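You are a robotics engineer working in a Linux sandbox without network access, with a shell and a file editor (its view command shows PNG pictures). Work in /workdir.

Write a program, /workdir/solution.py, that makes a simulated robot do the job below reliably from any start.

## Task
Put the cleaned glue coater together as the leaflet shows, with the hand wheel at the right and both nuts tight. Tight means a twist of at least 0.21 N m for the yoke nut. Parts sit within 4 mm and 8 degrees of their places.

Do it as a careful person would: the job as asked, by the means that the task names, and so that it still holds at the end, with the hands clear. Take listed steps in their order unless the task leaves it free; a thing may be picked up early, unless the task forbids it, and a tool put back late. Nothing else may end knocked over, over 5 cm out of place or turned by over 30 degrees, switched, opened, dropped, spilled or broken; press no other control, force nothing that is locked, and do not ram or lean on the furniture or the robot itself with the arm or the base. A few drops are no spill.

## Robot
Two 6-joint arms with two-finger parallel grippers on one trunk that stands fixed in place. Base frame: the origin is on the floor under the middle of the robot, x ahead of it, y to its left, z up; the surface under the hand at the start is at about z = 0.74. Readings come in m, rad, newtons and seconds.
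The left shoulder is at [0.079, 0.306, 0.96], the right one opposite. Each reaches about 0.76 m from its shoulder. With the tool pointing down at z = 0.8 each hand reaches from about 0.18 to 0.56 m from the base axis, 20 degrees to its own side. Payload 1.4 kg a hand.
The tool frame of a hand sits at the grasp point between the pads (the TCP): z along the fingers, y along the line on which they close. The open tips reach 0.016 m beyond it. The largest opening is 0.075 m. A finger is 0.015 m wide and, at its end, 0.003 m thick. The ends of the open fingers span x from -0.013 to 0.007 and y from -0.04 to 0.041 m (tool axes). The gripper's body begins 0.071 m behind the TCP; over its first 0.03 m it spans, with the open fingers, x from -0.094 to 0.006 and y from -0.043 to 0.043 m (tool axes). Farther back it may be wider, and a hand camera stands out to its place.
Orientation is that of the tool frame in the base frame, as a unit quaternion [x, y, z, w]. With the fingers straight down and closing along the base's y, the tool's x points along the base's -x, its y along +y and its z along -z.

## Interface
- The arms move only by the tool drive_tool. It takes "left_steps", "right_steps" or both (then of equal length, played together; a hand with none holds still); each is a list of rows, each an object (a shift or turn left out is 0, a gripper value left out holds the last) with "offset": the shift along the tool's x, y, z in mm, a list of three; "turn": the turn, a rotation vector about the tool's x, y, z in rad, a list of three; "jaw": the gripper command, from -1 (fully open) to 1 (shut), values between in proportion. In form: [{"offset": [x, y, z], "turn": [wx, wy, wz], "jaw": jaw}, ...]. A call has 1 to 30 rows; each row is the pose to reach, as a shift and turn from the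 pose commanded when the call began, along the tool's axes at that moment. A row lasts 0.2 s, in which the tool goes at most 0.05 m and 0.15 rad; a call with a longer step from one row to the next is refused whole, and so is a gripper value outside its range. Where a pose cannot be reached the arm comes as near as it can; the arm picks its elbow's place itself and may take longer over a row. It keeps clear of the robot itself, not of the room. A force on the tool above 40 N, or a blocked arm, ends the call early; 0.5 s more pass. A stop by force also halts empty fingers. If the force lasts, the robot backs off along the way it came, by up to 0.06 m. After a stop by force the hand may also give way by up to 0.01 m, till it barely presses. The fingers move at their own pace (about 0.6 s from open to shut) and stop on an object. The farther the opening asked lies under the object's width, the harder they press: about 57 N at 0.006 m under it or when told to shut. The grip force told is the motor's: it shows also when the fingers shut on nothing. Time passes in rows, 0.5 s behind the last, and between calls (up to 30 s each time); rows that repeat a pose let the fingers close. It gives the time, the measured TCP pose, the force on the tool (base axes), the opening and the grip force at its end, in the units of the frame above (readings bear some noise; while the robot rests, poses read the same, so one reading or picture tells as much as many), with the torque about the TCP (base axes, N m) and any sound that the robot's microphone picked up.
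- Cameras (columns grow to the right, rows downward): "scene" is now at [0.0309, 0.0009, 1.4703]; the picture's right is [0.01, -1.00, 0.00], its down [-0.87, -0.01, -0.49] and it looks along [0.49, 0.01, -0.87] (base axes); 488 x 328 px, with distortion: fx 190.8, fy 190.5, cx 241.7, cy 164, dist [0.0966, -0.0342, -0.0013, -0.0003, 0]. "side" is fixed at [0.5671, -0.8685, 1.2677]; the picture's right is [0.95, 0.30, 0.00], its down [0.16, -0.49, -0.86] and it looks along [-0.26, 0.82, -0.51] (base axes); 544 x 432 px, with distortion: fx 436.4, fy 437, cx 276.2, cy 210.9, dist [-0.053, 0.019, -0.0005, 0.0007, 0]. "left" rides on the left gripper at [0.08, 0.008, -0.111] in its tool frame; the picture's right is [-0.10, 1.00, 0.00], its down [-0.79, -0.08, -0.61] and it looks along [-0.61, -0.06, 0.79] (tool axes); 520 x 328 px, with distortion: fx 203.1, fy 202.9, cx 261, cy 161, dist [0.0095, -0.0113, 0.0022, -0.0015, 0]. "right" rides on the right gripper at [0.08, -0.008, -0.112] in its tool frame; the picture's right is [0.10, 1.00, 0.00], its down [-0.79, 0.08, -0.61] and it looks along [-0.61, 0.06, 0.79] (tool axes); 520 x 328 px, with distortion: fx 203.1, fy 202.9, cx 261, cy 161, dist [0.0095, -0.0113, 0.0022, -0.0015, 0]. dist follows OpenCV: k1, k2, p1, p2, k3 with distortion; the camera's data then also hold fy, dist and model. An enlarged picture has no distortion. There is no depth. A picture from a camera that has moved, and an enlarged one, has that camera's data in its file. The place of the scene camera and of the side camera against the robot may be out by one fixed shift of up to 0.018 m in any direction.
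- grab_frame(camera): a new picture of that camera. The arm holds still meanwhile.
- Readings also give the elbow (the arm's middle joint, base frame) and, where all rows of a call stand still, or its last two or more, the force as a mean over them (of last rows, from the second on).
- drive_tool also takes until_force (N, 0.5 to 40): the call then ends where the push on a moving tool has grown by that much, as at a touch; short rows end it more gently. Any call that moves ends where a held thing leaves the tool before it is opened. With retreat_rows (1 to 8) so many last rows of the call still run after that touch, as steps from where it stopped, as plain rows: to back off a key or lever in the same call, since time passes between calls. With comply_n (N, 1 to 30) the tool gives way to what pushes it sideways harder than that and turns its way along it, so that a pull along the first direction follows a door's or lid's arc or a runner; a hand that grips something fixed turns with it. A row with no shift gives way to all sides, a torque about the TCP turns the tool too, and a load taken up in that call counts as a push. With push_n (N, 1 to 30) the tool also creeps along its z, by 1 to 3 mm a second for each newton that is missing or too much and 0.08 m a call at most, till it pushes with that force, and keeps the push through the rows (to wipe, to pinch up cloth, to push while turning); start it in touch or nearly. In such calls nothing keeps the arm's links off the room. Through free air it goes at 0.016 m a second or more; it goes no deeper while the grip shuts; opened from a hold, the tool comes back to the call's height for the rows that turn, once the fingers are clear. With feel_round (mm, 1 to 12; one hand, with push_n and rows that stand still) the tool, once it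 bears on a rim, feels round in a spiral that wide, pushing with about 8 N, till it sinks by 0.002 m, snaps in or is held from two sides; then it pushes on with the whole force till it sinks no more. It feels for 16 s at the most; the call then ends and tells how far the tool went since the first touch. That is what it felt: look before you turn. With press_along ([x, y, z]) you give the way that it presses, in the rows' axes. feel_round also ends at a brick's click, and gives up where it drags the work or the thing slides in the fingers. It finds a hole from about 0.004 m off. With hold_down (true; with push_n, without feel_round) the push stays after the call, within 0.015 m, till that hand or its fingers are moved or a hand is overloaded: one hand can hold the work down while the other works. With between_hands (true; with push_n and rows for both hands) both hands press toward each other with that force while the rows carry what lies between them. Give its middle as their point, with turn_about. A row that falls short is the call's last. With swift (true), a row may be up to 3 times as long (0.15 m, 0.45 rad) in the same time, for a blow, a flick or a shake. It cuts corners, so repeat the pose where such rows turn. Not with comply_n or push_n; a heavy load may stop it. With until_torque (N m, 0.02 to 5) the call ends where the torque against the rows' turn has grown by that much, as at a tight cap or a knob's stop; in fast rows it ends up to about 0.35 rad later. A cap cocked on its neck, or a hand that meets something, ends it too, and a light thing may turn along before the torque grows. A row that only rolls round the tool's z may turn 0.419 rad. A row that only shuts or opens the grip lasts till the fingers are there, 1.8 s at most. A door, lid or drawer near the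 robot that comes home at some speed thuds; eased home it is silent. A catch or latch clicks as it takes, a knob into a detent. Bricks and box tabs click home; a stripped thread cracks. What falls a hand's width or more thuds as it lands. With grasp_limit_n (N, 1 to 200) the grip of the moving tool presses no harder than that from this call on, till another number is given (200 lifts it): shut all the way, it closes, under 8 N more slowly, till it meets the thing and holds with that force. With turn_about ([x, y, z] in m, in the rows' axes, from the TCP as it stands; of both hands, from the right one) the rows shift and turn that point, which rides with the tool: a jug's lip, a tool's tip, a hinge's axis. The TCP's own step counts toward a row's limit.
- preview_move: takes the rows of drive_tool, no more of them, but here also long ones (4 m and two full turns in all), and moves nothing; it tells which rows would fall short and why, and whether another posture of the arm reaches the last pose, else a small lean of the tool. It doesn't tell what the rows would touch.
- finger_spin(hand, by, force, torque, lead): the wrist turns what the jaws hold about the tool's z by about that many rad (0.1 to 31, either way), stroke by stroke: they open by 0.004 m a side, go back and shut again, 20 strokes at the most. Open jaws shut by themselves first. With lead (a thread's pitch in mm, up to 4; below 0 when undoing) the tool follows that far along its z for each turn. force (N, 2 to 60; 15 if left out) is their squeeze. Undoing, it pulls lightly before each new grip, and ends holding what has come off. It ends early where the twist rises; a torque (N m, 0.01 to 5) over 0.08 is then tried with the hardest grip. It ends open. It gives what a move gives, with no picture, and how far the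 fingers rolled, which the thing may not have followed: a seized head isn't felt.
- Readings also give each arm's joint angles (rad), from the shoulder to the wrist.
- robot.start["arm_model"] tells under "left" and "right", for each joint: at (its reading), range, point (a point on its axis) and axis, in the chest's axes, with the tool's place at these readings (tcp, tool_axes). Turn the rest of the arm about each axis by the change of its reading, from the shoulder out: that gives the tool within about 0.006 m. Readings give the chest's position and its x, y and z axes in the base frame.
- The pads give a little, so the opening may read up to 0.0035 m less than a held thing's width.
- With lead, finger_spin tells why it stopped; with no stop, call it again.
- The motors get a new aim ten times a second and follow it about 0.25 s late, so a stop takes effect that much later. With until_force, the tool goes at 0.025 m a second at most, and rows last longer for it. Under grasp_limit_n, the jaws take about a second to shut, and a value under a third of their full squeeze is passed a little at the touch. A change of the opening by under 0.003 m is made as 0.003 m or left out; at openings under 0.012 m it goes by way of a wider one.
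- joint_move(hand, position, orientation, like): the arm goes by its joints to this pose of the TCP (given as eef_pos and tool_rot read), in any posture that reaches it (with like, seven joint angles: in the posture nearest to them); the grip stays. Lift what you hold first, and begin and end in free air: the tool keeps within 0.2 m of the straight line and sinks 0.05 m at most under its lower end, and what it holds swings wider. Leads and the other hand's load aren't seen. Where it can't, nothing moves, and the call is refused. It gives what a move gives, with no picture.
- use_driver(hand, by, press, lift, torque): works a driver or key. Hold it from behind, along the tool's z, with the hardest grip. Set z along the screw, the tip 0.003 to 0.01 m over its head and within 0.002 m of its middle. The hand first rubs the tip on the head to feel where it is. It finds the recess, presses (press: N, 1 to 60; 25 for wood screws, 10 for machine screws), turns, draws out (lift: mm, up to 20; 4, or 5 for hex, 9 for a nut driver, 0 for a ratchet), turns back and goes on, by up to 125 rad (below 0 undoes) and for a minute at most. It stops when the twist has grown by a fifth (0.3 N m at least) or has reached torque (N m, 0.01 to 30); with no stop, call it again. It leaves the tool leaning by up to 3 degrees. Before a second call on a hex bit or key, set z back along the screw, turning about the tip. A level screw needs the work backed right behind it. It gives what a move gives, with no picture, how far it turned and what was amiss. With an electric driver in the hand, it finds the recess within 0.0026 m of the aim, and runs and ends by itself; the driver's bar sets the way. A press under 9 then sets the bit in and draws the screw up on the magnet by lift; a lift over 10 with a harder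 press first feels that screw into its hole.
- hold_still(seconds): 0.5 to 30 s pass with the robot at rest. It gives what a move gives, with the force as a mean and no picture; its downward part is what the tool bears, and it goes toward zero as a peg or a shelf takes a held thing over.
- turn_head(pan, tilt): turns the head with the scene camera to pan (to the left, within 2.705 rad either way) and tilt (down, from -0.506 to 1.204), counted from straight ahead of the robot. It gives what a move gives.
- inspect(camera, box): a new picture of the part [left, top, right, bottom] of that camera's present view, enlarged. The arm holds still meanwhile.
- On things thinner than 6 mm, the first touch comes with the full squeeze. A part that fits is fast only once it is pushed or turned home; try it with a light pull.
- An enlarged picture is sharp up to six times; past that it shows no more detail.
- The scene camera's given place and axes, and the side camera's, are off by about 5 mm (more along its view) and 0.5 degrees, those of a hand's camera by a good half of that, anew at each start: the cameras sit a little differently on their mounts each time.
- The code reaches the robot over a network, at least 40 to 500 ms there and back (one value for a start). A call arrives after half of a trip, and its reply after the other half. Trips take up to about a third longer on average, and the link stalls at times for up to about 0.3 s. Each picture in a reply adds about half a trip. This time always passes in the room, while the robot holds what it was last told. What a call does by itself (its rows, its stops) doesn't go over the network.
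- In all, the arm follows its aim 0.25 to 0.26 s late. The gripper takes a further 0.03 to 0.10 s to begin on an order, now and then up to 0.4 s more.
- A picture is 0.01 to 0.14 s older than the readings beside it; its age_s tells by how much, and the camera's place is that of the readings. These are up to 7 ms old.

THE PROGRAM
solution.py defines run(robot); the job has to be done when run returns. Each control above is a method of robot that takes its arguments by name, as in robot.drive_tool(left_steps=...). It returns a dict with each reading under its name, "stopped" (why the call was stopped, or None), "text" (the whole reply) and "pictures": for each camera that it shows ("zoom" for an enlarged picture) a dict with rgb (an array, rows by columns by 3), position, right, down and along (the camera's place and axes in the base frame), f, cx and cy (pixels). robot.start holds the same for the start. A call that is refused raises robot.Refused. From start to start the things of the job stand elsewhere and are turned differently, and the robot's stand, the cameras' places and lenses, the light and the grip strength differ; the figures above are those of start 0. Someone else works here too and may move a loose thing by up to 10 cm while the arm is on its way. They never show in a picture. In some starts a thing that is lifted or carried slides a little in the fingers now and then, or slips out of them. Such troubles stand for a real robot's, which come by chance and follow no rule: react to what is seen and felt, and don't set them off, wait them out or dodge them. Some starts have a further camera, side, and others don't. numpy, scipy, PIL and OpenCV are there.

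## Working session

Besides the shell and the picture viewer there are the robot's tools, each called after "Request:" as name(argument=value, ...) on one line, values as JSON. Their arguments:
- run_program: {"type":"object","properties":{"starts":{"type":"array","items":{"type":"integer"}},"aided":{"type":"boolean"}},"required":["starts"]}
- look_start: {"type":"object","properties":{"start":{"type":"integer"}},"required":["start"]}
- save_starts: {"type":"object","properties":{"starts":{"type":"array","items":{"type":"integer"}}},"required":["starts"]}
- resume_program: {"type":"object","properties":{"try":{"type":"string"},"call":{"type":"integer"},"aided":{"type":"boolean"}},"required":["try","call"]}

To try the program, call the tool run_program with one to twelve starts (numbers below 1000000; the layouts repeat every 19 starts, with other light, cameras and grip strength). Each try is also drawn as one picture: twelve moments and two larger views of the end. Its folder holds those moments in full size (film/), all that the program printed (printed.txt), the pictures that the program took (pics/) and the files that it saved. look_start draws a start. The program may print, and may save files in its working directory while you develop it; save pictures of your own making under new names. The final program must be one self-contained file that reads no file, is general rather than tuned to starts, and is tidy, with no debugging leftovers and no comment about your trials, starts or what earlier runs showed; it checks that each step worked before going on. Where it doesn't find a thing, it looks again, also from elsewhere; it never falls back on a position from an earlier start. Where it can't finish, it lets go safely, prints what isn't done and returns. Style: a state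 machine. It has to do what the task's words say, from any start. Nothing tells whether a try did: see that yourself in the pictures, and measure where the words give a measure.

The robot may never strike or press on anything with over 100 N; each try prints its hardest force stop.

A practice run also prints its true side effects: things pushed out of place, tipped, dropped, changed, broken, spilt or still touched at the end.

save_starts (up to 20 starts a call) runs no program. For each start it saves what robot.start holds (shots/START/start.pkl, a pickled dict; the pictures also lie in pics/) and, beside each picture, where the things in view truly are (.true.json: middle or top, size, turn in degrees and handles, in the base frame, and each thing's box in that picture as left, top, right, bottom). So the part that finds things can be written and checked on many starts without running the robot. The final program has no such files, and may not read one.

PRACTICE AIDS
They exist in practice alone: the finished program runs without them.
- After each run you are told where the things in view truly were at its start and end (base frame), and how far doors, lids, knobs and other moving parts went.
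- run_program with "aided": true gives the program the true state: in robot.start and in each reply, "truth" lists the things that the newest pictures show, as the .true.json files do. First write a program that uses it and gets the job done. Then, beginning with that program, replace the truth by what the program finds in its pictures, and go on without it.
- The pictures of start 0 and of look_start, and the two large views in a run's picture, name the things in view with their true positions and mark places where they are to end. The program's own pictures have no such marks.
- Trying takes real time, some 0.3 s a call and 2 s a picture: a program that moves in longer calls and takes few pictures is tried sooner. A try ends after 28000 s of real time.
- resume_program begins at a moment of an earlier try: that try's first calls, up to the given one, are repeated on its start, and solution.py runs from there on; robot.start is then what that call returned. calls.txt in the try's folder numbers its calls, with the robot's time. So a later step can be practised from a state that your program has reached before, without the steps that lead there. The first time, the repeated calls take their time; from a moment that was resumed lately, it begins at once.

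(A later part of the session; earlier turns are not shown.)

Request:
run_program(starts=[4,11,1], aided=true)

```text
start 4: the program ran to its end; ended at 644 s after 328 calls; force stops 0; side effects: coater low0 is still touched; picture: runs/014_start4/film.png
truly, at the start (base frame, m): coater frame middle [0.477, 0.113, 0.814], turned 121.0 degrees; glue trough middle [0.312, 0.54, 0.76], turned -111.0 degrees; feed table middle [0.306, 0.324, 0.773], turned -139.0 degrees; steel roller middle [0.426, 0.404, 0.777], turned -90.0 degrees; rubber roller middle [0.506, 0.415, 0.777], turned -90.0 degrees; yoke middle [0.58, 0.405, 0.761], turned -90.0 degrees; lower bearing middle [0.359, -0.144, 0.757], turned -159.0 degrees; middle bearing middle [0.304, -0.31, 0.77], turned 28.0 degrees; upper bearing middle [0.33, -0.193, 0.761], turned 97.0 degrees; spring sleeve middle [0.428, -0.32, 0.759], turned 76.0 degrees; lower bearing middle [0.46, -0.083, 0.757], turned -132.0 degrees; middle bearing middle [0.392, -0.222, 0.77], turned -179.0 degrees; upper bearing middle [0.527, -0.198, 0.761], turned 16.0 degrees; spring sleeve middle [0.407, -0.275, 0.759], turned 50.0 degrees; yoke nut middle [0.593, -0.251, 0.757], turned -134.0 degrees; yoke nut middle [0.637, -0.307, 0.752], turned -71.0 degrees
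truly, at the end (base frame, m): coater frame middle [0.477, 0.113, 0.814], turned 121.0 degrees; glue trough middle [0.312, 0.54, 0.76], turned -111.0 degrees; feed table middle [0.306, 0.324, 0.773], turned -139.0 degrees; steel roller middle [0.426, 0.404, 0.777], turned -90.0 degrees; rubber roller middle [0.506, 0.415, 0.777], turned -90.0 degrees; yoke middle [0.58, 0.405, 0.761], turned -90.0 degrees; lower bearing middle [0.418, 0.17, 0.882], turned -59.0 degrees; middle bearing middle [0.304, -0.31, 0.77], turned 28.0 degrees; upper bearing middle [0.33, -0.193, 0.761], turned 97.0 degrees; spring sleeve middle [0.428, -0.32, 0.759], turned 76.0 degrees; lower bearing middle [0.46, -0.083, 0.757], turned -132.0 degrees; middle bearing middle [0.392, -0.222, 0.77], turned -179.0 degrees; upper bearing middle [0.527, -0.198, 0.761], turned 16.0 degrees; spring sleeve middle [0.407, -0.275, 0.759], turned 50.0 degrees; yoke nut middle [0.593, -0.251, 0.757], turned -134.0 degrees; yoke nut middle [0.637, -0.307, 0.752], turned -71.0 degrees
end

start 11: the program ran to its end; ended at 694 s after 328 calls; force stops 0; side effects: coater low0 is still touched; picture: runs/014_start11/film.png
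truly, at the start (base frame, m): coater frame middle [0.499, 0.113, 0.814], turned -1.0 degrees; glue trough middle [0.324, 0.551, 0.757], turned 3.0 degrees; feed table middle [0.301, 0.294, 0.773], turned 98.0 degrees; steel roller middle [0.43, 0.382, 0.777], turned -90.0 degrees; rubber roller middle [0.51, 0.393, 0.777], turned -90.0 degrees; yoke middle [0.584, 0.383, 0.761], turned -90.0 degrees; lower bearing middle [0.3, -0.164, 0.757], turned -178.0 degrees; middle bearing middle [0.588, -0.322, 0.77], turned 36.0 degrees; upper bearing middle [0.396, -0.348, 0.759], turned 128.0 degrees; spring sleeve middle [0.289, -0.075, 0.759], turned -49.0 degrees; lower bearing middle [0.439, -0.076, 0.757], turned -44.0 degrees; middle bearing middle [0.331, -0.331, 0.77], turned -35.0 degrees; upper bearing middle [0.419, -0.253, 0.761], turned -153.0 degrees; spring sleeve middle [0.475, -0.231, 0.759], turned -135.0 degrees; yoke nut middle [0.705, -0.155, 0.748], turned 88.0 degrees; yoke nut middle [0.538, -0.195, 0.757], turned 30.0 degrees
truly, at the end (base frame, m): coater frame middle [0.499, 0.113, 0.814], turned -1.0 degrees; glue trough middle [0.324, 0.551, 0.757], turned 3.0 degrees; feed table middle [0.301, 0.294, 0.773], turned 98.0 degrees; steel roller middle [0.43, 0.382, 0.777], turned -90.0 degrees; rubber roller middle [0.51, 0.393, 0.777], turned -90.0 degrees; yoke middle [0.584, 0.383, 0.761], turned -90.0 degrees; lower bearing middle [0.422, 0.134, 0.882], turned 179.0 degrees; middle bearing middle [0.588, -0.322, 0.77], turned 36.0 degrees; upper bearing middle [0.396, -0.348, 0.759], turned 128.0 degrees; spring sleeve middle [0.289, -0.075, 0.759], turned -49.0 degrees; lower bearing middle [0.439, -0.076, 0.757], turned -44.0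 degrees; middle bearing middle [0.331, -0.331, 0.77], turned -35.0 degrees; upper bearing middle [0.419, -0.253, 0.761], turned -153.0 degrees; spring sleeve middle [0.475, -0.231, 0.759], turned -135.0 degrees; yoke nut middle [0.705, -0.155, 0.748], turned 88.0 degrees; yoke nut middle [0.538, -0.195, 0.757], turned 30.0 degrees
end

start 1: the program ran to its end; ended at 588 s after 285 calls; force stops 0; side effects: coater low0 is still touched; picture: runs/014_start1/film.png
truly, at the start (base frame, m): coater frame middle [0.485, 0.103, 0.814], turned -90.0 degrees; glue trough middle [0.308, 0.561, 0.76], turned 125.0 degrees; feed table middle [0.318, 0.332, 0.773], turned -179.0 degrees; steel roller middle [0.426, 0.404, 0.777], turned -90.0 degrees; rubber roller middle [0.506, 0.415, 0.777], turned -90.0 degrees; yoke middle [0.58, 0.405, 0.761], turned -90.0 degrees; lower bearing middle [0.317, -0.335, 0.757], turned 0.0 degrees; middle bearing middle [0.329, -0.285, 0.77], turned -101.0 degrees; upper bearing middle [0.316, -0.21, 0.761], turned -119.0 degrees; spring sleeve middle [0.487, -0.346, 0.759], turned 164.0 degrees; lower bearing middle [0.424, -0.083, 0.757], turned 20.0 degrees; middle bearing middle [0.387, -0.323, 0.77], turned -173.0 degrees; upper bearing middle [0.426, -0.225, 0.761], turned -113.0 degrees; spring sleeve middle [0.467, -0.287, 0.759], turned 23.0 degrees; yoke nut middle [0.779, -0.187, 0.748], turned -57.0 degrees; yoke nut middle [0.575, -0.252, 0.757], turned 157.0 degrees
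truly, at the end (base frame, m): coater frame middle [0.485, 0.103, 0.814], turned -90.0 degrees; glue trough middle [0.308, 0.561, 0.76], turned 125.0 degrees; feed table middle [0.318, 0.332, 0.773], turned -179.0 degrees; steel roller middle [0.426, 0.404, 0.777], turned -90.0 degrees; rubber roller middle [0.506, 0.415, 0.777], turned -90.0 degrees; yoke middle [0.58, 0.405, 0.761], turned -90.0 degrees; lower bearing middle [0.503, 0.023, 0.883], turned 90.0 degrees; middle bearing middle [0.329, -0.285, 0.77], turned -101.0 degrees; upper bearing middle [0.316, -0.21, 0.761], turned -119.0 degrees; spring sleeve middle [0.487, -0.346, 0.759], turned 164.0 degrees; lower bearing middle [0.424, -0.083, 0.757], turned 20.0 degrees; middle bearing middle [0.387, -0.323, 0.77], turned -173.0 degrees; upper bearing middle [0.426, -0.225, 0.761], turned -113.0 degrees; spring sleeve middle [0.467, -0.287, 0.759], turned 23.0 degrees; yoke nut middle [0.779, -0.187, 0.748], turned -57.0 degrees; yoke nut middle [0.575, -0.252, 0.757], turned 157.0 degrees
end
```

```bash
cd /workdir && for s in 4 11 1; do echo == $s; grep -E "PLAN|TROUBLE|STOP|TEXT|Error" runs/014_start$s/notes.txt | cut -c1-150 | head -8; grep TRIAL runs/014_start$s/notes.txt | sed 's/  */ /g' | awk -F'[()]' '{k=$2; n[k]++; if ($0~/OK/) o[k]++} END {for (k in n) print k, o[k]+0 "/" n[k]}' | sort | tr '\n' ';'; echo; done; grep TRIAL runs/014_start4/notes.txt | sed 's/  */ /g' | head -12
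```

```text
== 4
60 PLAN lower bearing 1 left 20.0 -3.13 20.0 20.0
328 TROUBLE end
0, 0, 0, 3 2/6;0.7, 2.5, 1, 3 5/6;1, 1.5, 0, 3 4/6;1, 2.5, 1, 3 6/6;1, 4, 2, 3 4/6;1.3, 2.5, 1, 4 6/6;
== 11
62 PLAN lower bearing 1 left 20.0 -3.13 20.0 20.0
328 TROUBLE end
0, 0, 0, 3 3/6;0.7, 2.5, 1, 3 6/6;1, 1.5, 0, 3 5/6;1, 2.5, 1, 3 5/6;1, 4, 2, 3 6/6;1.3, 2.5, 1, 4 3/6;
== 1
61 PLAN lower bearing 1 right 20.0 -3.73 30.0 30.0
285 TROUBLE end
 0/6;0, 0, 0, 3 5/6;0.7, 2.5, 1, 3 5/6;1, 1.5, 0, 3 4/6;1, 2.5, 1, 3 3/3;1, 4, 2, 3 3/5;1.3, 2.5, 1, 4 1/4;
83 TRIAL (1, 2.5, 1, 3) [-1 1] OK [-1.5 -3.9 5.6] [-1.2 -3.3 -2.1] [ 0.6 1.1 -4.5 -4.9 -9.6 0.2] [ 0.3 -1.4 -14.2 -0. 0.4 -0.1]
89 TRIAL (1, 1.5, 0, 3) [1 1] OK [ 2.8 -3.1 4.9] [ 1.6 -3.2 -2.2] [-3.2 1.3 -1.6 -4.8 10.5 -0.2] [ -1.2 -1.2 -12.9 0.1 0.3 -0.1]
94 TRIAL (0.7, 2.5, 1, 3) [-1 1] OK [-3.3 -3. 6.7] [-3.1 -4. -2. ] [ 0.2 1.7 -5.3 -3.3 -7. -0.2] [ -0.3 -1.4 -13.8 -0.4 -0.1 -0.1]
101 TRIAL (1.3, 2.5, 1, 4) [-1 -1] OK [-2. 2.1 5.5] [-2. 2.2 -2.2] [ 1.7 -3.8 -1.6 5.9 -13. 0. ] [ -0.2 -1.3 -16.1 -0.2 -0.4 0.3]
109 TRIAL (1, 4, 2, 3) [ 1 -1] FAIL [2.9 1.8 7.7] [ 1.9 2.6 -2.1] [-2.8 -6.1 0.7 4. 10.3 0.2] [-3.5 -3.3 -1.9 -0.8 0.9 -0. ]
117 TRIAL (0, 0, 0, 3) [-1 -1] FAIL [-3.6 3.3 6. ] [-2.6 3.9 -1.1] [-1.3 2.2 -1.3 0.4 0.3 -0.3] [-1.9 2.9 -2.3 0.1 0. -0.4]
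125 TRIAL (1, 2.5, 1, 3) [ 1 -1] OK [2.3 2.4 6.1] [ 1.2 2.7 -2.1] [-2.7 -3.2 -1.4 4.7 10.6 0.3] [ -0.8 0.2 -14.1 -0. 0.2 0.4]
133 TRIAL (1, 1.5, 0, 3) [-1 -1] OK [-2.5 3.7 6.1] [-2.8 3.9 -2.6] [ 1.7 -3.2 -2.9 4.7 -10. 0.5] [ -0.8 0.3 -15.9 -0.5 0. 0.2]
138 TRIAL (0.7, 2.5, 1, 3) [1 1] OK [ 2.8 -2. 6.2] [ 3.1 -2.6 -1.8] [-4.3 2.2 -2.4 -3.3 7.5 -0.3] [ -0.2 -1.4 -16.1 0.1 0.4 -0. ]
143 TRIAL (1.3, 2.5, 1, 4) [ 1 -1] OK [2.3 2.9 6.7] [ 0.4 3.9 -2.7] [-0.6 -3.3 -3.2 6. 12.7 0.4] [ -0.8 0.6 -16.3 -0.1 0.1 0.5]
149 TRIAL (1, 4, 2, 3) [-1 1] OK [-3.4 -3.8 6.4] [-3. -1.5 -3.8] [ 0.8 2.1 -7.3 -4.6 -10. -0.1] [ 0.3 -0.7 -17.1 -0. -0.3 -0. ]
154 TRIAL (0, 0, 0, 3) [-1 1] OK [-2.7 -2.1 6. ] [-2. -1.3 -3.9] [-1.9 0.9 -2.5 -0.2 0.6 0.1] [ 0.1 -1. -14.6 -0.2 -0. 0.1]
```

```bash
cd /workdir; ls; ls src runs; wc -l src/*.py
```

```text
body_d.pkl
built.py
cal6.pkl
cal6b.pkl
calib.py
calib2.py
calib3.py
calib4.py
dev.py
ed.py
ex
fit_finger.py
fit_finger2.py
fit_frame.py
fit_parts.py
frame_fit.pkl
grip_view.py
kin.py
lagstat.py
layouts.py
lg.py
meas.py
mont.py
pics
refit.py
runs
shapes_p.py
shots
solution.py
src
start0
summ.py
v
view.py
runs:
001_start0
003_start0
004_start0
005_start0
006_start0
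007_start13
007_start3
007_start8
007_start9
008_start1
008_start9
009_start9
010_start9
011_start4
011_start9
012_start0
012_start11
012_start9
013_start9
014_start1
014_start11
014_start4

src:
a_geom.py
b_parts.py
c_see.py
d_reach.py
e_plan.py
f_arm.py
g_measure.py
h_survey.py
j_job.py
x_dev.py
  276 src/a_geom.py
  279 src/b_parts.py
  225 src/c_see.py
  229 src/d_reach.py
  217 src/e_plan.py
  243 src/f_arm.py
  140 src/g_measure.py
   33 src/h_survey.py
  126 src/j_job.py
  102 src/x_dev.py
 1870 total
```

```bash
cd /workdir; cat src/a_geom.py src/b_parts.py
```

```text
"""Puts the glue coater together as its leaflet shows.

Every part is known by its shape alone.  The head camera finds the parts, a
hand's camera measures each one before it is gripped and again, against the
frame, before it is fitted.  A state machine takes the leaflet's steps in
order and checks each of them in a picture.
"""
import itertools

import cv2
import numpy as np
from scipy.spatial import ConvexHull, cKDTree
from scipy.spatial.transform import Rotation

MM = 1e-3
DEG = np.pi / 180
EX, EY, EZ = np.eye(3)


# ---------------------------------------------------------------- poses

def rot(vector):
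    """Rotation matrix of a rotation vector."""
    return cv2.Rodrigues(np.asarray(vector, float).reshape(3, 1))[0]


def rotvec(matrix):
    return Rotation.from_matrix(matrix[:3, :3]).as_rotvec()


def angle_between(A, B):
    """Angle by which the axes of two poses differ."""
    trace = np.sum(A[:3, :3] * B[:3, :3])
    return float(np.arccos(np.clip((trace - 1) / 2, -1, 1)))


def pose(p=(0, 0, 0), R=None):
    T = np.eye(4)
    T[:3, 3] = p
    if R is not None:
        T[:3, :3] = R
    return T


def turn(axis, angle):
    return pose(R=rot(np.asarray(axis, float) * angle))


def hinge(at, axis, angles):
    """Poses at a point, turned about the axis with this index by each of the angles."""
    T = np.broadcast_to(pose(at), np.shape(angles) + (4, 4)).copy()
    i, j = (axis + 1) % 3, (axis + 2) % 3
    T[..., i, i] = T[..., j, j] = np.cos(angles)
    T[..., j, i], T[..., i, j] = np.sin(angles), -np.sin(angles)
    return T


def inv(T):
    """Inverse of a pose or of a stack of poses."""
    back = np.zeros_like(T)
    back[..., :3, :3] = np.swapaxes(T[..., :3, :3], -1, -2)
    back[..., :3, 3] = -np.einsum("...ji,...j->...i", T[..., :3, :3], T[..., :3, 3])
    back[..., 3, 3] = 1
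    return back


def apply(T, points):
    return np.asarray(points) @ T[:3, :3].T + T[:3, 3]


def shifted(T, by):
    """A pose, or a stack of poses, moved along the outer axes."""
    moved = T.copy()
    moved[..., :3, 3] += by
    return moved


def backed(T, by):
    """A pose, or a stack of poses, drawn back along its own z."""
    return shifted(T, -by * T[..., :3, 2])


def about(point, R):
    """The motion that turns space about a point."""
    return pose(point - R @ point, R)


def nudged(T, step):
    """The pose moved by a shift and a turn about its origin (outer axes)."""
    return pose(T[:3, 3] + step[:3], rot(step[3:]) @ T[:3, :3])


def step_between(A, B):
    """The shift and turn that nudge A into B."""
    return np.r_[B[:3, 3] - A[:3, 3], rotvec(B[:3, :3] @ A[:3, :3].T)]


def blend(A, B, share):
    return nudged(A, step_between(A, B) * share)


def unit(v):
    v = np.asarray(v, float)
    return v / np.maximum(np.linalg.norm(v, axis=-1, keepdims=True), 1e-12)


def norm(v):
    return float(np.linalg.norm(v))


def wrap(angle):
    return (angle + np.pi) % (2 * np.pi) - np.pi


def yaw_of(T):
    return float(np.arctan2(T[1, 0], T[0, 0]))


def swing(a, b):
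    """The shortest rotation that takes direction a to direction b."""
    a, b = unit(a), unit(b)
    axis = np.cross(a, b)
    if norm(axis) < 1e-9:
        axis = np.cross(a, EX if abs(a[0]) < 0.9 else EY) * 1e-9
    return rot(unit(axis * 1e9) * np.arctan2(norm(axis), a @ b))


# ---------------------------------------------------------------- shapes

def box(x0, x1, y0, y1, z0, z1):
    """Corners of a box (all shapes are given in mm)."""
    return np.array(list(itertools.product((x0, x1), (y0, y1), (z0, z1))), float)


def ring(radius, sides=32):
    a = np.arange(sides) * 2 * np.pi / sides
    return radius * np.c_[np.cos(a), np.sin(a)]


def lathe(profile, at=(0, 0), sides=32):
    """Corners of a convex turned piece along z; profile: (z, radius) pairs."""
    return np.vstack([np.c_[ring(r, sides) + at, np.full(sides, z)] for z, r in profile])


def shaft(x0, x1, radius, sides=32):
    """Corners of a cylinder along x."""
    return lathe(((x0, radius), (x1, radius)), sides=sides)[:, [2, 0, 1]]


def slab(levels):
    """Corners of a piece with oblong sections; levels: (z, x0, x1, y0, y1)."""
    return np.array([(x, y, z) for z, *ends in levels for x in ends[:2] for y in ends[2:]], float)


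def rim(radius, z, at=(0, 0)):
    """The upper or lower edge of a hole along z, as a closed line."""
    return np.c_[ring(radius, 24) + at, np.full(24, z)]


class Shape:
    """A solid made of convex pieces, with points spread along its edges."""

    def __init__(self, pieces, lines=(), spacing=1.5, rounding=0.0):
        self.pieces = [np.asarray(p, float) * MM for p in pieces]
        self.spacing = spacing * MM
        faces, edges = zip(*(self._hull(p) for p in self.pieces))
        self.planes = np.vstack(faces)
        self.first = np.cumsum([0] + [len(f) for f in faces[:-1]])
        self.corners = np.vstack(self.pieces)
        self.low, self.high = self.corners.min(0), self.corners.max(0)
        self.radius = float(np.linalg.norm(self.corners, axis=1).max())
        radii = np.broadcast_to(rounding, len(edges)) * MM
        rows = [self._outer(self._spread(e), k, radii[k]) for k, e in enumerate(edges)]
        for points, normal in lines:
            points = np.asarray(points, float) * MM
            ends = np.roll(points, -1, 0)
            rows.append(self._spread([(a, b, normal, normal) for a, b in zip(points, ends)]))
        rows = np.vstack(rows)
        self.points, self.tangents = rows[:, 0:3], rows[:, 3:6]
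        self.left, self.right, self.length = rows[:, 6:9], rows[:, 9:12], rows[:, 12]
        self.smooth, self.rounding = rows[:, 13] > 0, rows[:, 14]

    @staticmethod
    def _hull(corners):
        hull = ConvexHull(corners)
        planes = hull.equations
        key = planes * (1, 1, 1, 100)
        label = (np.abs(key[:, None] - key[None]).max(2) < 1e-4).argmax(1)
        edges = []
        for i, near in enumerate(hull.neighbors):
            for k, j in enumerate(near):
                if i < j and label[i] != label[j]:
                    a, b = corners[np.delete(hull.simplices[i], k)]
                    edges.append((a, b, planes[i, :3], planes[j, :3]))
        return planes[np.unique(label)], edges

    def _spread(self, edges):
        rows = []
        for a, b, left, right in edges:
            length = norm(b - a)
            count = max(1, round(length / self.spacing))
            along = (np.arange(count)[:, None] + 0.5) / count
            smooth = 0.93 < np.dot(left, right) < 1 - 1e-9
            rest = np.r_[(b - a) / length, left, right, length / count, smooth, 0]
            rows.append(np.c_[a + along * (b - a), np.tile(rest, (count, 1))])
        return np.vstack(rows)

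    def _outer(self, rows, piece, rounding):
        """Drops edge points that lie in the solid or on a seam of two pieces."""
        u = rows[:, 6:9]
        v = np.cross(rows[:, 3:6], u)
        a = (np.arange(24)[:, None, None] + 0.5) * np.pi / 12
        around = rows[:, :3] + 0.3 * MM * (np.cos(a) * u + np.sin(a) * v)
        inside = (self._depths(around.reshape(-1, 3)) < 1e-7).reshape(24, len(rows), -1)
        own, every = inside[:, :, piece].sum(0), inside.any(2).sum(0)
        seam = (every > own) & ((every >= 11) & (every <= 14) | (rows[:, 13] > 0))
        rows[:, 14] = rounding * (every == own) * (np.abs(np.sum(u * rows[:, 9:12], 1)) < 0.1)
        return rows[(every < 23) & ~seam]

    def _depths(self, points):
        beyond = points @ self.planes[:, :3].T + self.planes[:, 3]
        return np.maximum.reduceat(beyond, self.first, axis=1)

    def clearance(self, points):
        """How far points lie outside the solid, at least (below 0: inside)."""
        return self._depths(points).min(1)

    def skin(self, spacing):
        """Points spread over the surface, the edges included."""
        points = []
        for corners in self.pieces:
            for triangle in corners[ConvexHull(corners).simplices]:
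                sides = np.linalg.norm(np.roll(triangle, 1, 0) - np.roll(triangle, 2, 0), axis=1)
                a, b, c = np.roll(triangle, -sides.argmax(), 0)
                u, v = np.meshgrid(*(np.linspace(0, 1, int(2 * norm(p - a) / spacing) + 2) for p in (b, c)))
                within = u + v <= 1 + 1e-9
                points.append(a + np.outer(u[within], b - a) + np.outer(v[within], c - a))
        points = np.vstack(points)
        points = points[np.argsort(-self._depths(points).min(1).round(4), kind="stable")]
        points = np.vstack([self.points[~self.smooth], points[self.clearance(points) > -0.5 * MM]])
        return points[np.unique(np.floor(points / spacing + 0.37), axis=0, return_index=True)[1]]

    def hides(self, points, eye, swell=-0.15 * MM):
        """Which points the solid hides from an eye."""
        if not len(points):
            return np.zeros(0, bool)
        start = (points @ self.planes[:, :3].T + (self.planes[:, 3] - swell)).astype(np.float32)
        end = (self.planes[:, :3] @ eye + self.planes[:, 3] - swell).astype(np.float32)
        with np.errstate(divide="ignore", invalid="ignore"):
            cross = start / (start - end)
        enter = np.where(start > 0, np.where(end > 0, 2, cross), 0)
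        leave = np.where((end > 0) & (start <= 0), cross, 1)
        enter = np.maximum.reduceat(enter, self.first, axis=1)
        leave = np.minimum.reduceat(leave, self.first, axis=1)
        return (enter < leave).any(1)

    def seen_from(self, eye, most=None):
        """The edge points that an eye sees: index, place, length and whether on an outline."""
        ray = eye - self.points
        a = np.einsum("ij,ij->i", ray, self.left) > 0
        b = np.einsum("ij,ij->i", ray, self.right) > 0
        index = np.flatnonzero(np.where(self.smooth, a != b, a | b))
        weight = self.length[index]
        if most and len(index) > most:
            total = np.cumsum(weight)
            marks = (np.arange(most) + 0.5) * total[-1] / most
            chosen, counts = np.unique(np.searchsorted(total, marks), return_counts=True)
            index, weight = index[chosen], counts * total[-1] / most
        free = ~self.hides(self.points[index], eye)
        index, outline = index[free], (a != b)[index[free]]
        corner = self.left[index] + self.right[index]
        graze = unit(np.cross(ray[index], self.tangents[index]))
        graze *= np.sign(np.sum(graze * corner, 1, keepdims=True))
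        bulge = np.where(outline[:, None], graze, unit(corner))
        points = self.points[index] + self.rounding[index, None] * (bulge - corner)
        return index, points, weight[free], outline


# ---------------------------------------------------------------- the gripper

TIP = 16 * MM
WIDEST = 75 * MM
FINGER_LEVELS = ((16, -6, 5.5, 0.2, 2.9), (-9.4, -24.8, 5.5, 0.3, 7.2), (-34, -47.2, 6, 2, 16.6),
                 (-52, -74, 7, 2, 25), (-56, -95, 7, 2, 26), (-71, -95, 7, 0, 27))
FINGER = [slab(FINGER_LEVELS[k:k + 2]) for k in range(5)]
PALM = [box(-85, 0, -43, 43, -71, -61), box(-96, 8, -45, 45, -90, -71),
        box(-96, -70, -19, 19, -116, -90), box(-20, 80, -14, 14, -132, -116),
        lathe(((-195, 32), (-90, 32)), (-44, 0), 12),
        np.array([(87 + x, y, -122 + z) for x, z in ring(20, 4) for y in (-23, 23)])]
FINGER_ENDS = {s: Shape([p * (1, s, 1) for p in FINGER[:2]], spacing=1) for s in (-1, 1)}
FINGER_SCREENS = {s: Shape([p * (1, s, 1) for p in FINGER], spacing=50) for s in (-1, 1)}
PALM_SCREEN = Shape(PALM[:2], spacing=50)


class Field:
    """How far each point round a solid lies from it, looked up in a grid."""

    FAR = 25 * MM

    def __init__(self, pieces, cell):
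        self.cell = cell
        corners = np.vstack(pieces) * MM
        self.low = corners.min(0) - self.FAR
        size = np.ceil((corners.max(0) + self.FAR - self.low) / cell).astype(int)
        self.grid = np.full(size, self.FAR, np.float32)
        for piece in pieces:
            solid = Shape([piece], spacing=50)
            first = ((solid.low - self.FAR - self.low) / cell).astype(int)
            last = np.minimum(((solid.high + self.FAR - self.low) / cell).astype(int), size)
            x, y, z = np.ix_(*(self.low[k] + (np.arange(first[k], last[k]) + 0.5) * cell for k in range(3)))
            part = self.grid[tuple(map(slice, first, last))]
            beyond = np.maximum(np.maximum(abs(x - np.clip(x, solid.low[0], solid.high[0])),
                                           abs(y - np.clip(y, solid.low[1], solid.high[1]))),
                                abs(z - np.clip(z, solid.low[2], solid.high[2])))
            beyond[beyond == 0] = -1
            for a, b, c, d in solid.planes:
                np.maximum(beyond, a * x + b * y + c * z + d, out=beyond)
            np.minimum(part, beyond, out=part)
        self.grid[[0, -1]] = self.grid[:, [0, -1]] = self.grid[:, :, [0, -1]] = self.FAR

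    def __call__(self, x, y, z):
        index = [np.clip(((v - low) / self.cell).astype(np.int32), 0, n - 1)
                 for v, low, n in zip((x, y, z), self.low, self.grid.shape)]
        return self.grid[index[0], index[1], index[2]]


FINGER_FIELD, PALM_FIELD = Field(FINGER, 1 * MM), Field(PALM, 2 * MM)
FINGER_CORNERS, PALM_CORNERS = np.vstack(FINGER) * MM, np.vstack(PALM) * MM


def gripper_clearance(tools, gaps, points):
    """For each tool pose and opening, how far the gripper stays from the points."""
    gaps = np.broadcast_to(gaps, len(tools))
    least = np.full(len(tools), Field.FAR)
    chunk = max(1, 400000 // max(len(points), 1))
    for k in range(0, len(tools) if len(points) else 0, chunk):
        back = inv(tools[k:k + chunk]).astype(np.float32)
        x, y, z = np.moveaxis(back[:, :3, :3] @ points.T.astype(np.float32) + back[:, :3, 3:], 1, 0)
        finger = FINGER_FIELD(x, np.abs(y) - gaps[k:k + chunk, None].astype(np.float32) / 2, z)
        least[k:k + chunk] = np.minimum(finger, PALM_FIELD(x, y, z)).min(1)
    return least


def gripper_corners(tools, gaps):
    """The corners of the gripper for each tool pose and opening."""
    half = np.broadcast_to(gaps, len(tools))[:, None, None] / 2 * EY
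    fingers = FINGER_CORNERS + half
    local = np.concatenate([fingers, fingers * (1, -1, 1), PALM_CORNERS + 0 * half], 1)
    return local @ np.swapaxes(tools[:, :3, :3], 1, 2) + tools[:, None, :3, 3]


def gripper_screens(tool, gap, swell=1.2 * MM):
    """The gripper as something that hides things from a camera."""
    fingers = [(FINGER_SCREENS[s], tool @ pose(s * gap / 2 * EY), swell) for s in (-1, 1)]
    return fingers + [(PALM_SCREEN, tool, swell)]


# ---------------------------------------------------------------- the parts
# Each part has the frame's axes when it is in place: x along the rollers
# toward the hand wheel, y toward the back, z up.

SIDES = (-1, 1)
POST_X, STUD_Y, POST_TOP, STUD_TOP, SOCKET_Y, SOCKET_TOP = 78, 22, 124, 149.8, -54, 28.3


def frame_shape():
    rounded, sharp = [box(-100, 100, -80.3, 44.2, 2.9, 14.5)], []
    for s in SIDES:
        rounded.append(box(72 * s, 84 * s, -32, 32, 14.5, 28.2))
        for t in SIDES:
            rounded.append(box(72 * s, 84 * s, 12.2 * t, 32 * t, 28.2, POST_TOP))
            radius, top = (3.85, STUD_TOP) if s == t else (3.55, 136)
            sharp.append(lathe(((POST_TOP, radius), (top - 2, radius), (top, 2.5)),
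                               (POST_X * s, STUD_Y * t), 20))
        sharp += [box(-30, 30, 30 * s, 31.5 * s, 14.5, 18.7), box(60.5 * s, 61.8 * s, -14.5, 14.5, 14.5, 18.7),
                  box(20.3 * s, 24.5 * s, SOCKET_Y - 16.6, SOCKET_Y + 16.6, 14.5, SOCKET_TOP),
                  box(-20.3, 20.3, SOCKET_Y + 12.4 * s, SOCKET_Y + 16.6 * s, 14.5, SOCKET_TOP)]
    return Shape(rounded + sharp, spacing=2, rounding=[1.8] * len(rounded) + [0] * len(sharp))


def grooved(solid_z, groove_z, radius=5.4):
    """A bearing's body between two levels, with a half-round groove at the second."""
    a = np.linspace(-np.pi / 2, np.pi / 2, 7)
    y, z = radius * np.sin(a), groove_z + np.sign(solid_z - groove_z) * radius * np.cos(a)
    return [box(-10, 10, radius * s, 11.7 * s, solid_z, groove_z) for s in SIDES] + [
        np.array([(x, y[k], level) for x in (-10, 10) for k in (i, i + 1) for level in (solid_z, z[k])])
        for i in range(6)]


def flanges(z0, z1):
    return [box(6.65 * s, 10 * s, 11.7 * t, 16 * t, z0, z1) for s in SIDES for t in SIDES]


def roller(half, right_end):
    return ([shaft(-half, half, 20, 48), shaft(-94, -67.1, 5, 20), shaft(67.1, right_end, 5, 20)]
            + [shaft(half * s, 67.1 * s, 7.35, 20) for s in SIDES])


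def trough_shape():
    def outline(inset, z):
        bend = (55.2, 24.5) + ring(3.3 - inset, 8)[:3]
        flat = np.vstack([bend, bend[::-1] * (-1, 1), -bend, bend[::-1] * (1, -1)])
        return np.c_[flat, np.full(len(flat), z)]

    loops = [outline(inset, z) for inset in (0, 1.25) for z in (-9.6, 11)]
    walls = [np.vstack([loop[[k - 1, k]] for loop in loops]) for k in range(12)]
    return Shape([np.vstack([outline(0, -10.6), loops[0]])] + walls, spacing=2)


def yoke_shape():
    holes = [(rim(4.4, 4 * u, (POST_X * s, STUD_Y * t)), u * EZ) for s in SIDES for t in SIDES for u in SIDES]
    ends = [box(64.7 * s, 91 * s, -34, 34, -4, 4) for s in SIDES]
    return Shape([box(-64.7, 64.7, -14.2, 14.2, -4, 4)] + ends, holes)


def turns(axis, count):
    return [turn(axis, 2 * np.pi * k / count) for k in range(count)]


def with_flip(alike, axis):
    return alike + [S @ turn(axis, np.pi) for S in alike]


class Hold:
    """Two opposite faces that the fingers can close on (mm).

    anchors lie midway between the faces; depths say how far along the fingers
    an anchor may lie; cants are the angles by which the fingers may be askew
    about the part's x.
    """

    def __init__(self, axis, width, anchors, depths, worth=0.0, area=110, cants=(0,), spare=9):
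        self.axis, self.width, self.anchors = axis, width * MM, np.array(anchors, float) * MM
        self.depths, self.worth, self.area = np.array(depths) * MM, worth, area * MM ** 2
        self.cants, self.spare = np.array(cants) * DEG, spare * MM


class Kind:
    """A sort of part: its shape, its symmetry, how it may be held and how it may lie."""

    def __init__(self, name, shape, alike, holds, downs=(), mass=0.03):
        self.name, self.shape, self.alike, self.holds = name, shape, np.array(alike), holds
        self.mass = mass
        self.rests = [pose(R=swing(down, -EZ)) for down in [-EZ, *downs]]
        self.cloud = shape.skin(4 * MM)
        self._grips = None

    @property
    def grips(self):
        if self._grips is None:
            self._grips = Grips(self)
        return self._grips

    def lowest(self, T):
        return float(apply(T, self.shape.corners)[:, 2].min())

    def nearest(self, T, other):
        """Of the poses that look like T, the one turned most like the other."""
        return max(T @ self.alike, key=lambda A: np.sum(A[:3, :3] * other[:3, :3]))


def along_x(reach, step, y=0, z=0):
    return [(x, y, z) for x in range(-reach, reach + 1, step)]


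def bearing_holds(levels, height, middle=0):
    depths = (4, 9, 12, 15, 18)
    return [Hold(EX, 20, [(0, y, z) for z in levels for y in (-6, 0, 6)], depths, area=150),
            Hold(EY, 32, [(8.3 * s, 0, z) for z in levels for s in SIDES], (6, 9, 12, 14), -0.8, 80),
            Hold(EZ, height, [(0, 11 * s, middle) for s in SIDES], (4, 9, 13), -0.4, 100)]


FRAME = Kind("frame", frame_shape(), [np.eye(4)],
             [Hold(EX, 49, [(0, SOCKET_Y, 22.3)], (10, 12, 14), area=150),
              Hold(EY, 33.2, [(0, SOCKET_Y, 22.3)], (10, 12, 14), area=150)], mass=0)
TROUGH = Kind("trough", trough_shape(), turns(EZ, 2),
              [Hold(EY, 55.6, along_x(30, 15, z=4), (7, 11), area=160),
               Hold(EY, 1.5, along_x(30, 15, 27.2, 5), (9, 12), -0.4, 140),
               Hold(EX, 1.5, [(57.9, 0, 5)], (9, 12), -0.6, 140)], [EZ], mass=0.1)
LOWER = Kind("lower bearing", Shape(grooved(-8, 8) + flanges(-8, 8), spacing=1), turns(EZ, 2),
             bearing_holds([0], 16), [EZ, EX, EY], mass=0.06)
MIDDLE = Kind("middle bearing", Shape(grooved(0, 21) + grooved(0, -21) + flanges(-21, 21), spacing=1),
              with_flip(turns(EZ, 2), EX), bearing_holds([0, 12], 42), [EX, EY])
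UPPER = Kind("upper bearing", Shape(grooved(3.4, -12.5) + flanges(-12.5, 3.4)
                                    + [lathe(((3.4, 3.5), (10.4, 3.5), (12.5, 2.55)), sides=20)], spacing=1),
             turns(EZ, 2), bearing_holds([-4.5], 16, -4.5), [EX, EY, (0, 0.58, 0.81), (0.81, 0, 0.58)])
SLEEVE = Kind("sleeve", Shape([lathe(((-10, 8), (10, 8)))], [(rim(3.9, 10 * s), s * EZ) for s in SIDES], 1),
              with_flip(turns(EZ, 36), EX),
              [Hold(EY, 16, [(0, 0, z) for z in (-4, 0, 4)], (2, 6, 9, 12), area=90, spare=7),
               Hold(EZ, 20, [(0, 0, 0)], (6, 10), -0.6, 80)], [EX], mass=0.01)
NUT = Kind("nut", Shape([lathe(((-2.1, 15), (8, 15)), sides=12), lathe(((-8, 8.3), (-2.1, 8.3)), sides=24)],
                        [(rim(4.2, 8 * s), s * EZ) for s in SIDES], 1), turns(EZ, 36),
           [Hold(EY, 29.4, [(0, 0, 3)], (4, 7, 10, 12), area=50)], [EZ, (0.67, 0, -0.74)], mass=0.06)
STEEL = Kind("steel roller", Shape(roller(52.3, 106) + [shaft(106, 116, 23.6, 48)], spacing=2), turns(EX, 36),
             [Hold(EY, 40, along_x(40, 10), (4, 9), spare=10)], mass=0.5)
RUBBER = Kind("rubber roller", Shape(roller(53.7, 94), spacing=2), with_flip(turns(EX, 36), EZ),
              [Hold(EY, 40, along_x(40, 10), (4, 9), spare=10)], mass=0.25)
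YOKE = Kind("yoke", yoke_shape(), with_flip(turns(EZ, 2), EX),
            [Hold(EY, 28.4, along_x(40, 20), (8, 11, 14), area=100, cants=(-24, -16, -8, 0, 8, 16, 24)),
             Hold(EX, 26.3, [(77.85, 25, 0)], (8, 11, 14), -0.8, 90)], mass=0.15)
FEED = Kind("feed table", Shape([box(-50, 50, -22, 22, 21.1, 24.5), box(-19.8, 19.8, -11.8, 11.8, -24.5, 21.1)],
                                spacing=2), turns(EZ, 2),
            [Hold(EY, 44, along_x(30, 15, z=22.8), (3, 7, 10), -0.2, 50, (-16, -8, 0, 8, 16)),
             Hold(EX, 39.6, [(0, 0, z) for z in (-12, -3, 6, 13)], (6, 11), area=150),
             Hold(EY, 23.6, [(8, 0, z) for z in (-12, -3, 6)], (6, 11), area=150),
             Hold(EZ, 3.4, [(38, -14, 22.8), (38, 14, 22.8), (38, 0, 22.8)], (6,), -0.8, 150)],
            [EZ, (0.835, 0, -0.55), (0, 0.976, -0.218)], mass=0.1)
STANDS = Shape([box(73 * s, 83 * s, -14, 14, -28, 6) for s in SIDES], spacing=4).skin(4 * MM)


class Grips:
    """All ways to hold a kind of part: tool poses in the part's axes, and their worth."""

    def __init__(self, kind):
        found = [self._on(kind, hold) for hold in kind.holds]
        G, width, spare, worth = (np.concatenate(column) for column in zip(*found))
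        probe = np.sin(np.arange(16.0)).reshape(4, 4) * (1, 1, 1, 30)
        marks = np.einsum("sij,njk,ik->sn", kind.alike, G, probe).min(0)
        keep = np.unique(marks.round(6), return_index=True)[1]
        keep = keep[gripper_clearance(G[keep], width[keep] + 8 * MM, kind.cloud) > 2.4 * MM]
        self.G, self.width, self.worth = G[keep], width[keep], worth[keep]
        self.opening = np.minimum(self.width + 2 * spare[keep], WIDEST)

    @staticmethod
    def _on(kind, hold):
        u, v = np.roll(hold.axis, 1), np.roll(hold.axis, 2)
        steps = np.arange(-26, 26.1, 1.3) * MM
        a = np.arange(72)[:, None] * 5 * DEG
        rows = []
        for anchor, sign, cant in itertools.product(hold.anchors, SIDES, hold.cants):
            face = anchor + (steps[:, None, None] * u + steps[:, None] * v).reshape(-1, 3)
            for side in SIDES:
                face = face[kind.shape.clearance(face + side * (hold.width / 2 - 0.6 * MM) * hold.axis) <= 0]
            z = np.cos(a) * u + np.sin(a) * v
            y = np.tile(sign * hold.axis, (len(z), 1))
            axes = np.stack([np.cross(y, z), y, z], 2)
            sunk = hold.width / 2 * abs(np.tan(cant))
            for depth in hold.depths:
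                local = (face - anchor) @ axes + (-1.5 * MM, 0, depth)
                behind = TIP - local[..., 2]
                pad = ((behind > 0.5 * MM) & (behind < 28 * MM) & (local[..., 0] < 5.5 * MM)
                       & (local[..., 0] > -6 * MM - 0.73 * behind))
                count = pad.sum(1)
                middle = (pad @ face) / np.maximum(count, 1)[:, None]
                lever = np.linalg.norm(np.cross(middle, hold.axis), axis=1)
                cover = np.minimum(count * (1.3 * MM) ** 2 / hold.area, 1)
                worth = (hold.worth - 2 * (1 - cover) - lever * (10 + 60 * kind.mass)
                         - (0.3 + 1.5 * abs(cant)) * (cant != 0))
                G = np.tile(np.eye(4), (len(z), 1, 1))
                G[:, :3, :3] = rot(cant * EX) @ axes
                G[:, :3, 3] = anchor - G[:, :3, :3] @ (-1.5 * MM, 0, depth - sunk)
                good = (cover > 0.45) & ((cant == 0) | (np.abs(z[:, 0]) < 0.8))
                rows.append((G[good], worth[good]))
        G, worth = (np.concatenate(column) for column in zip(*rows))
        return G, np.full(len(G), hold.width), np.full(len(G), hold.spare), worth
```

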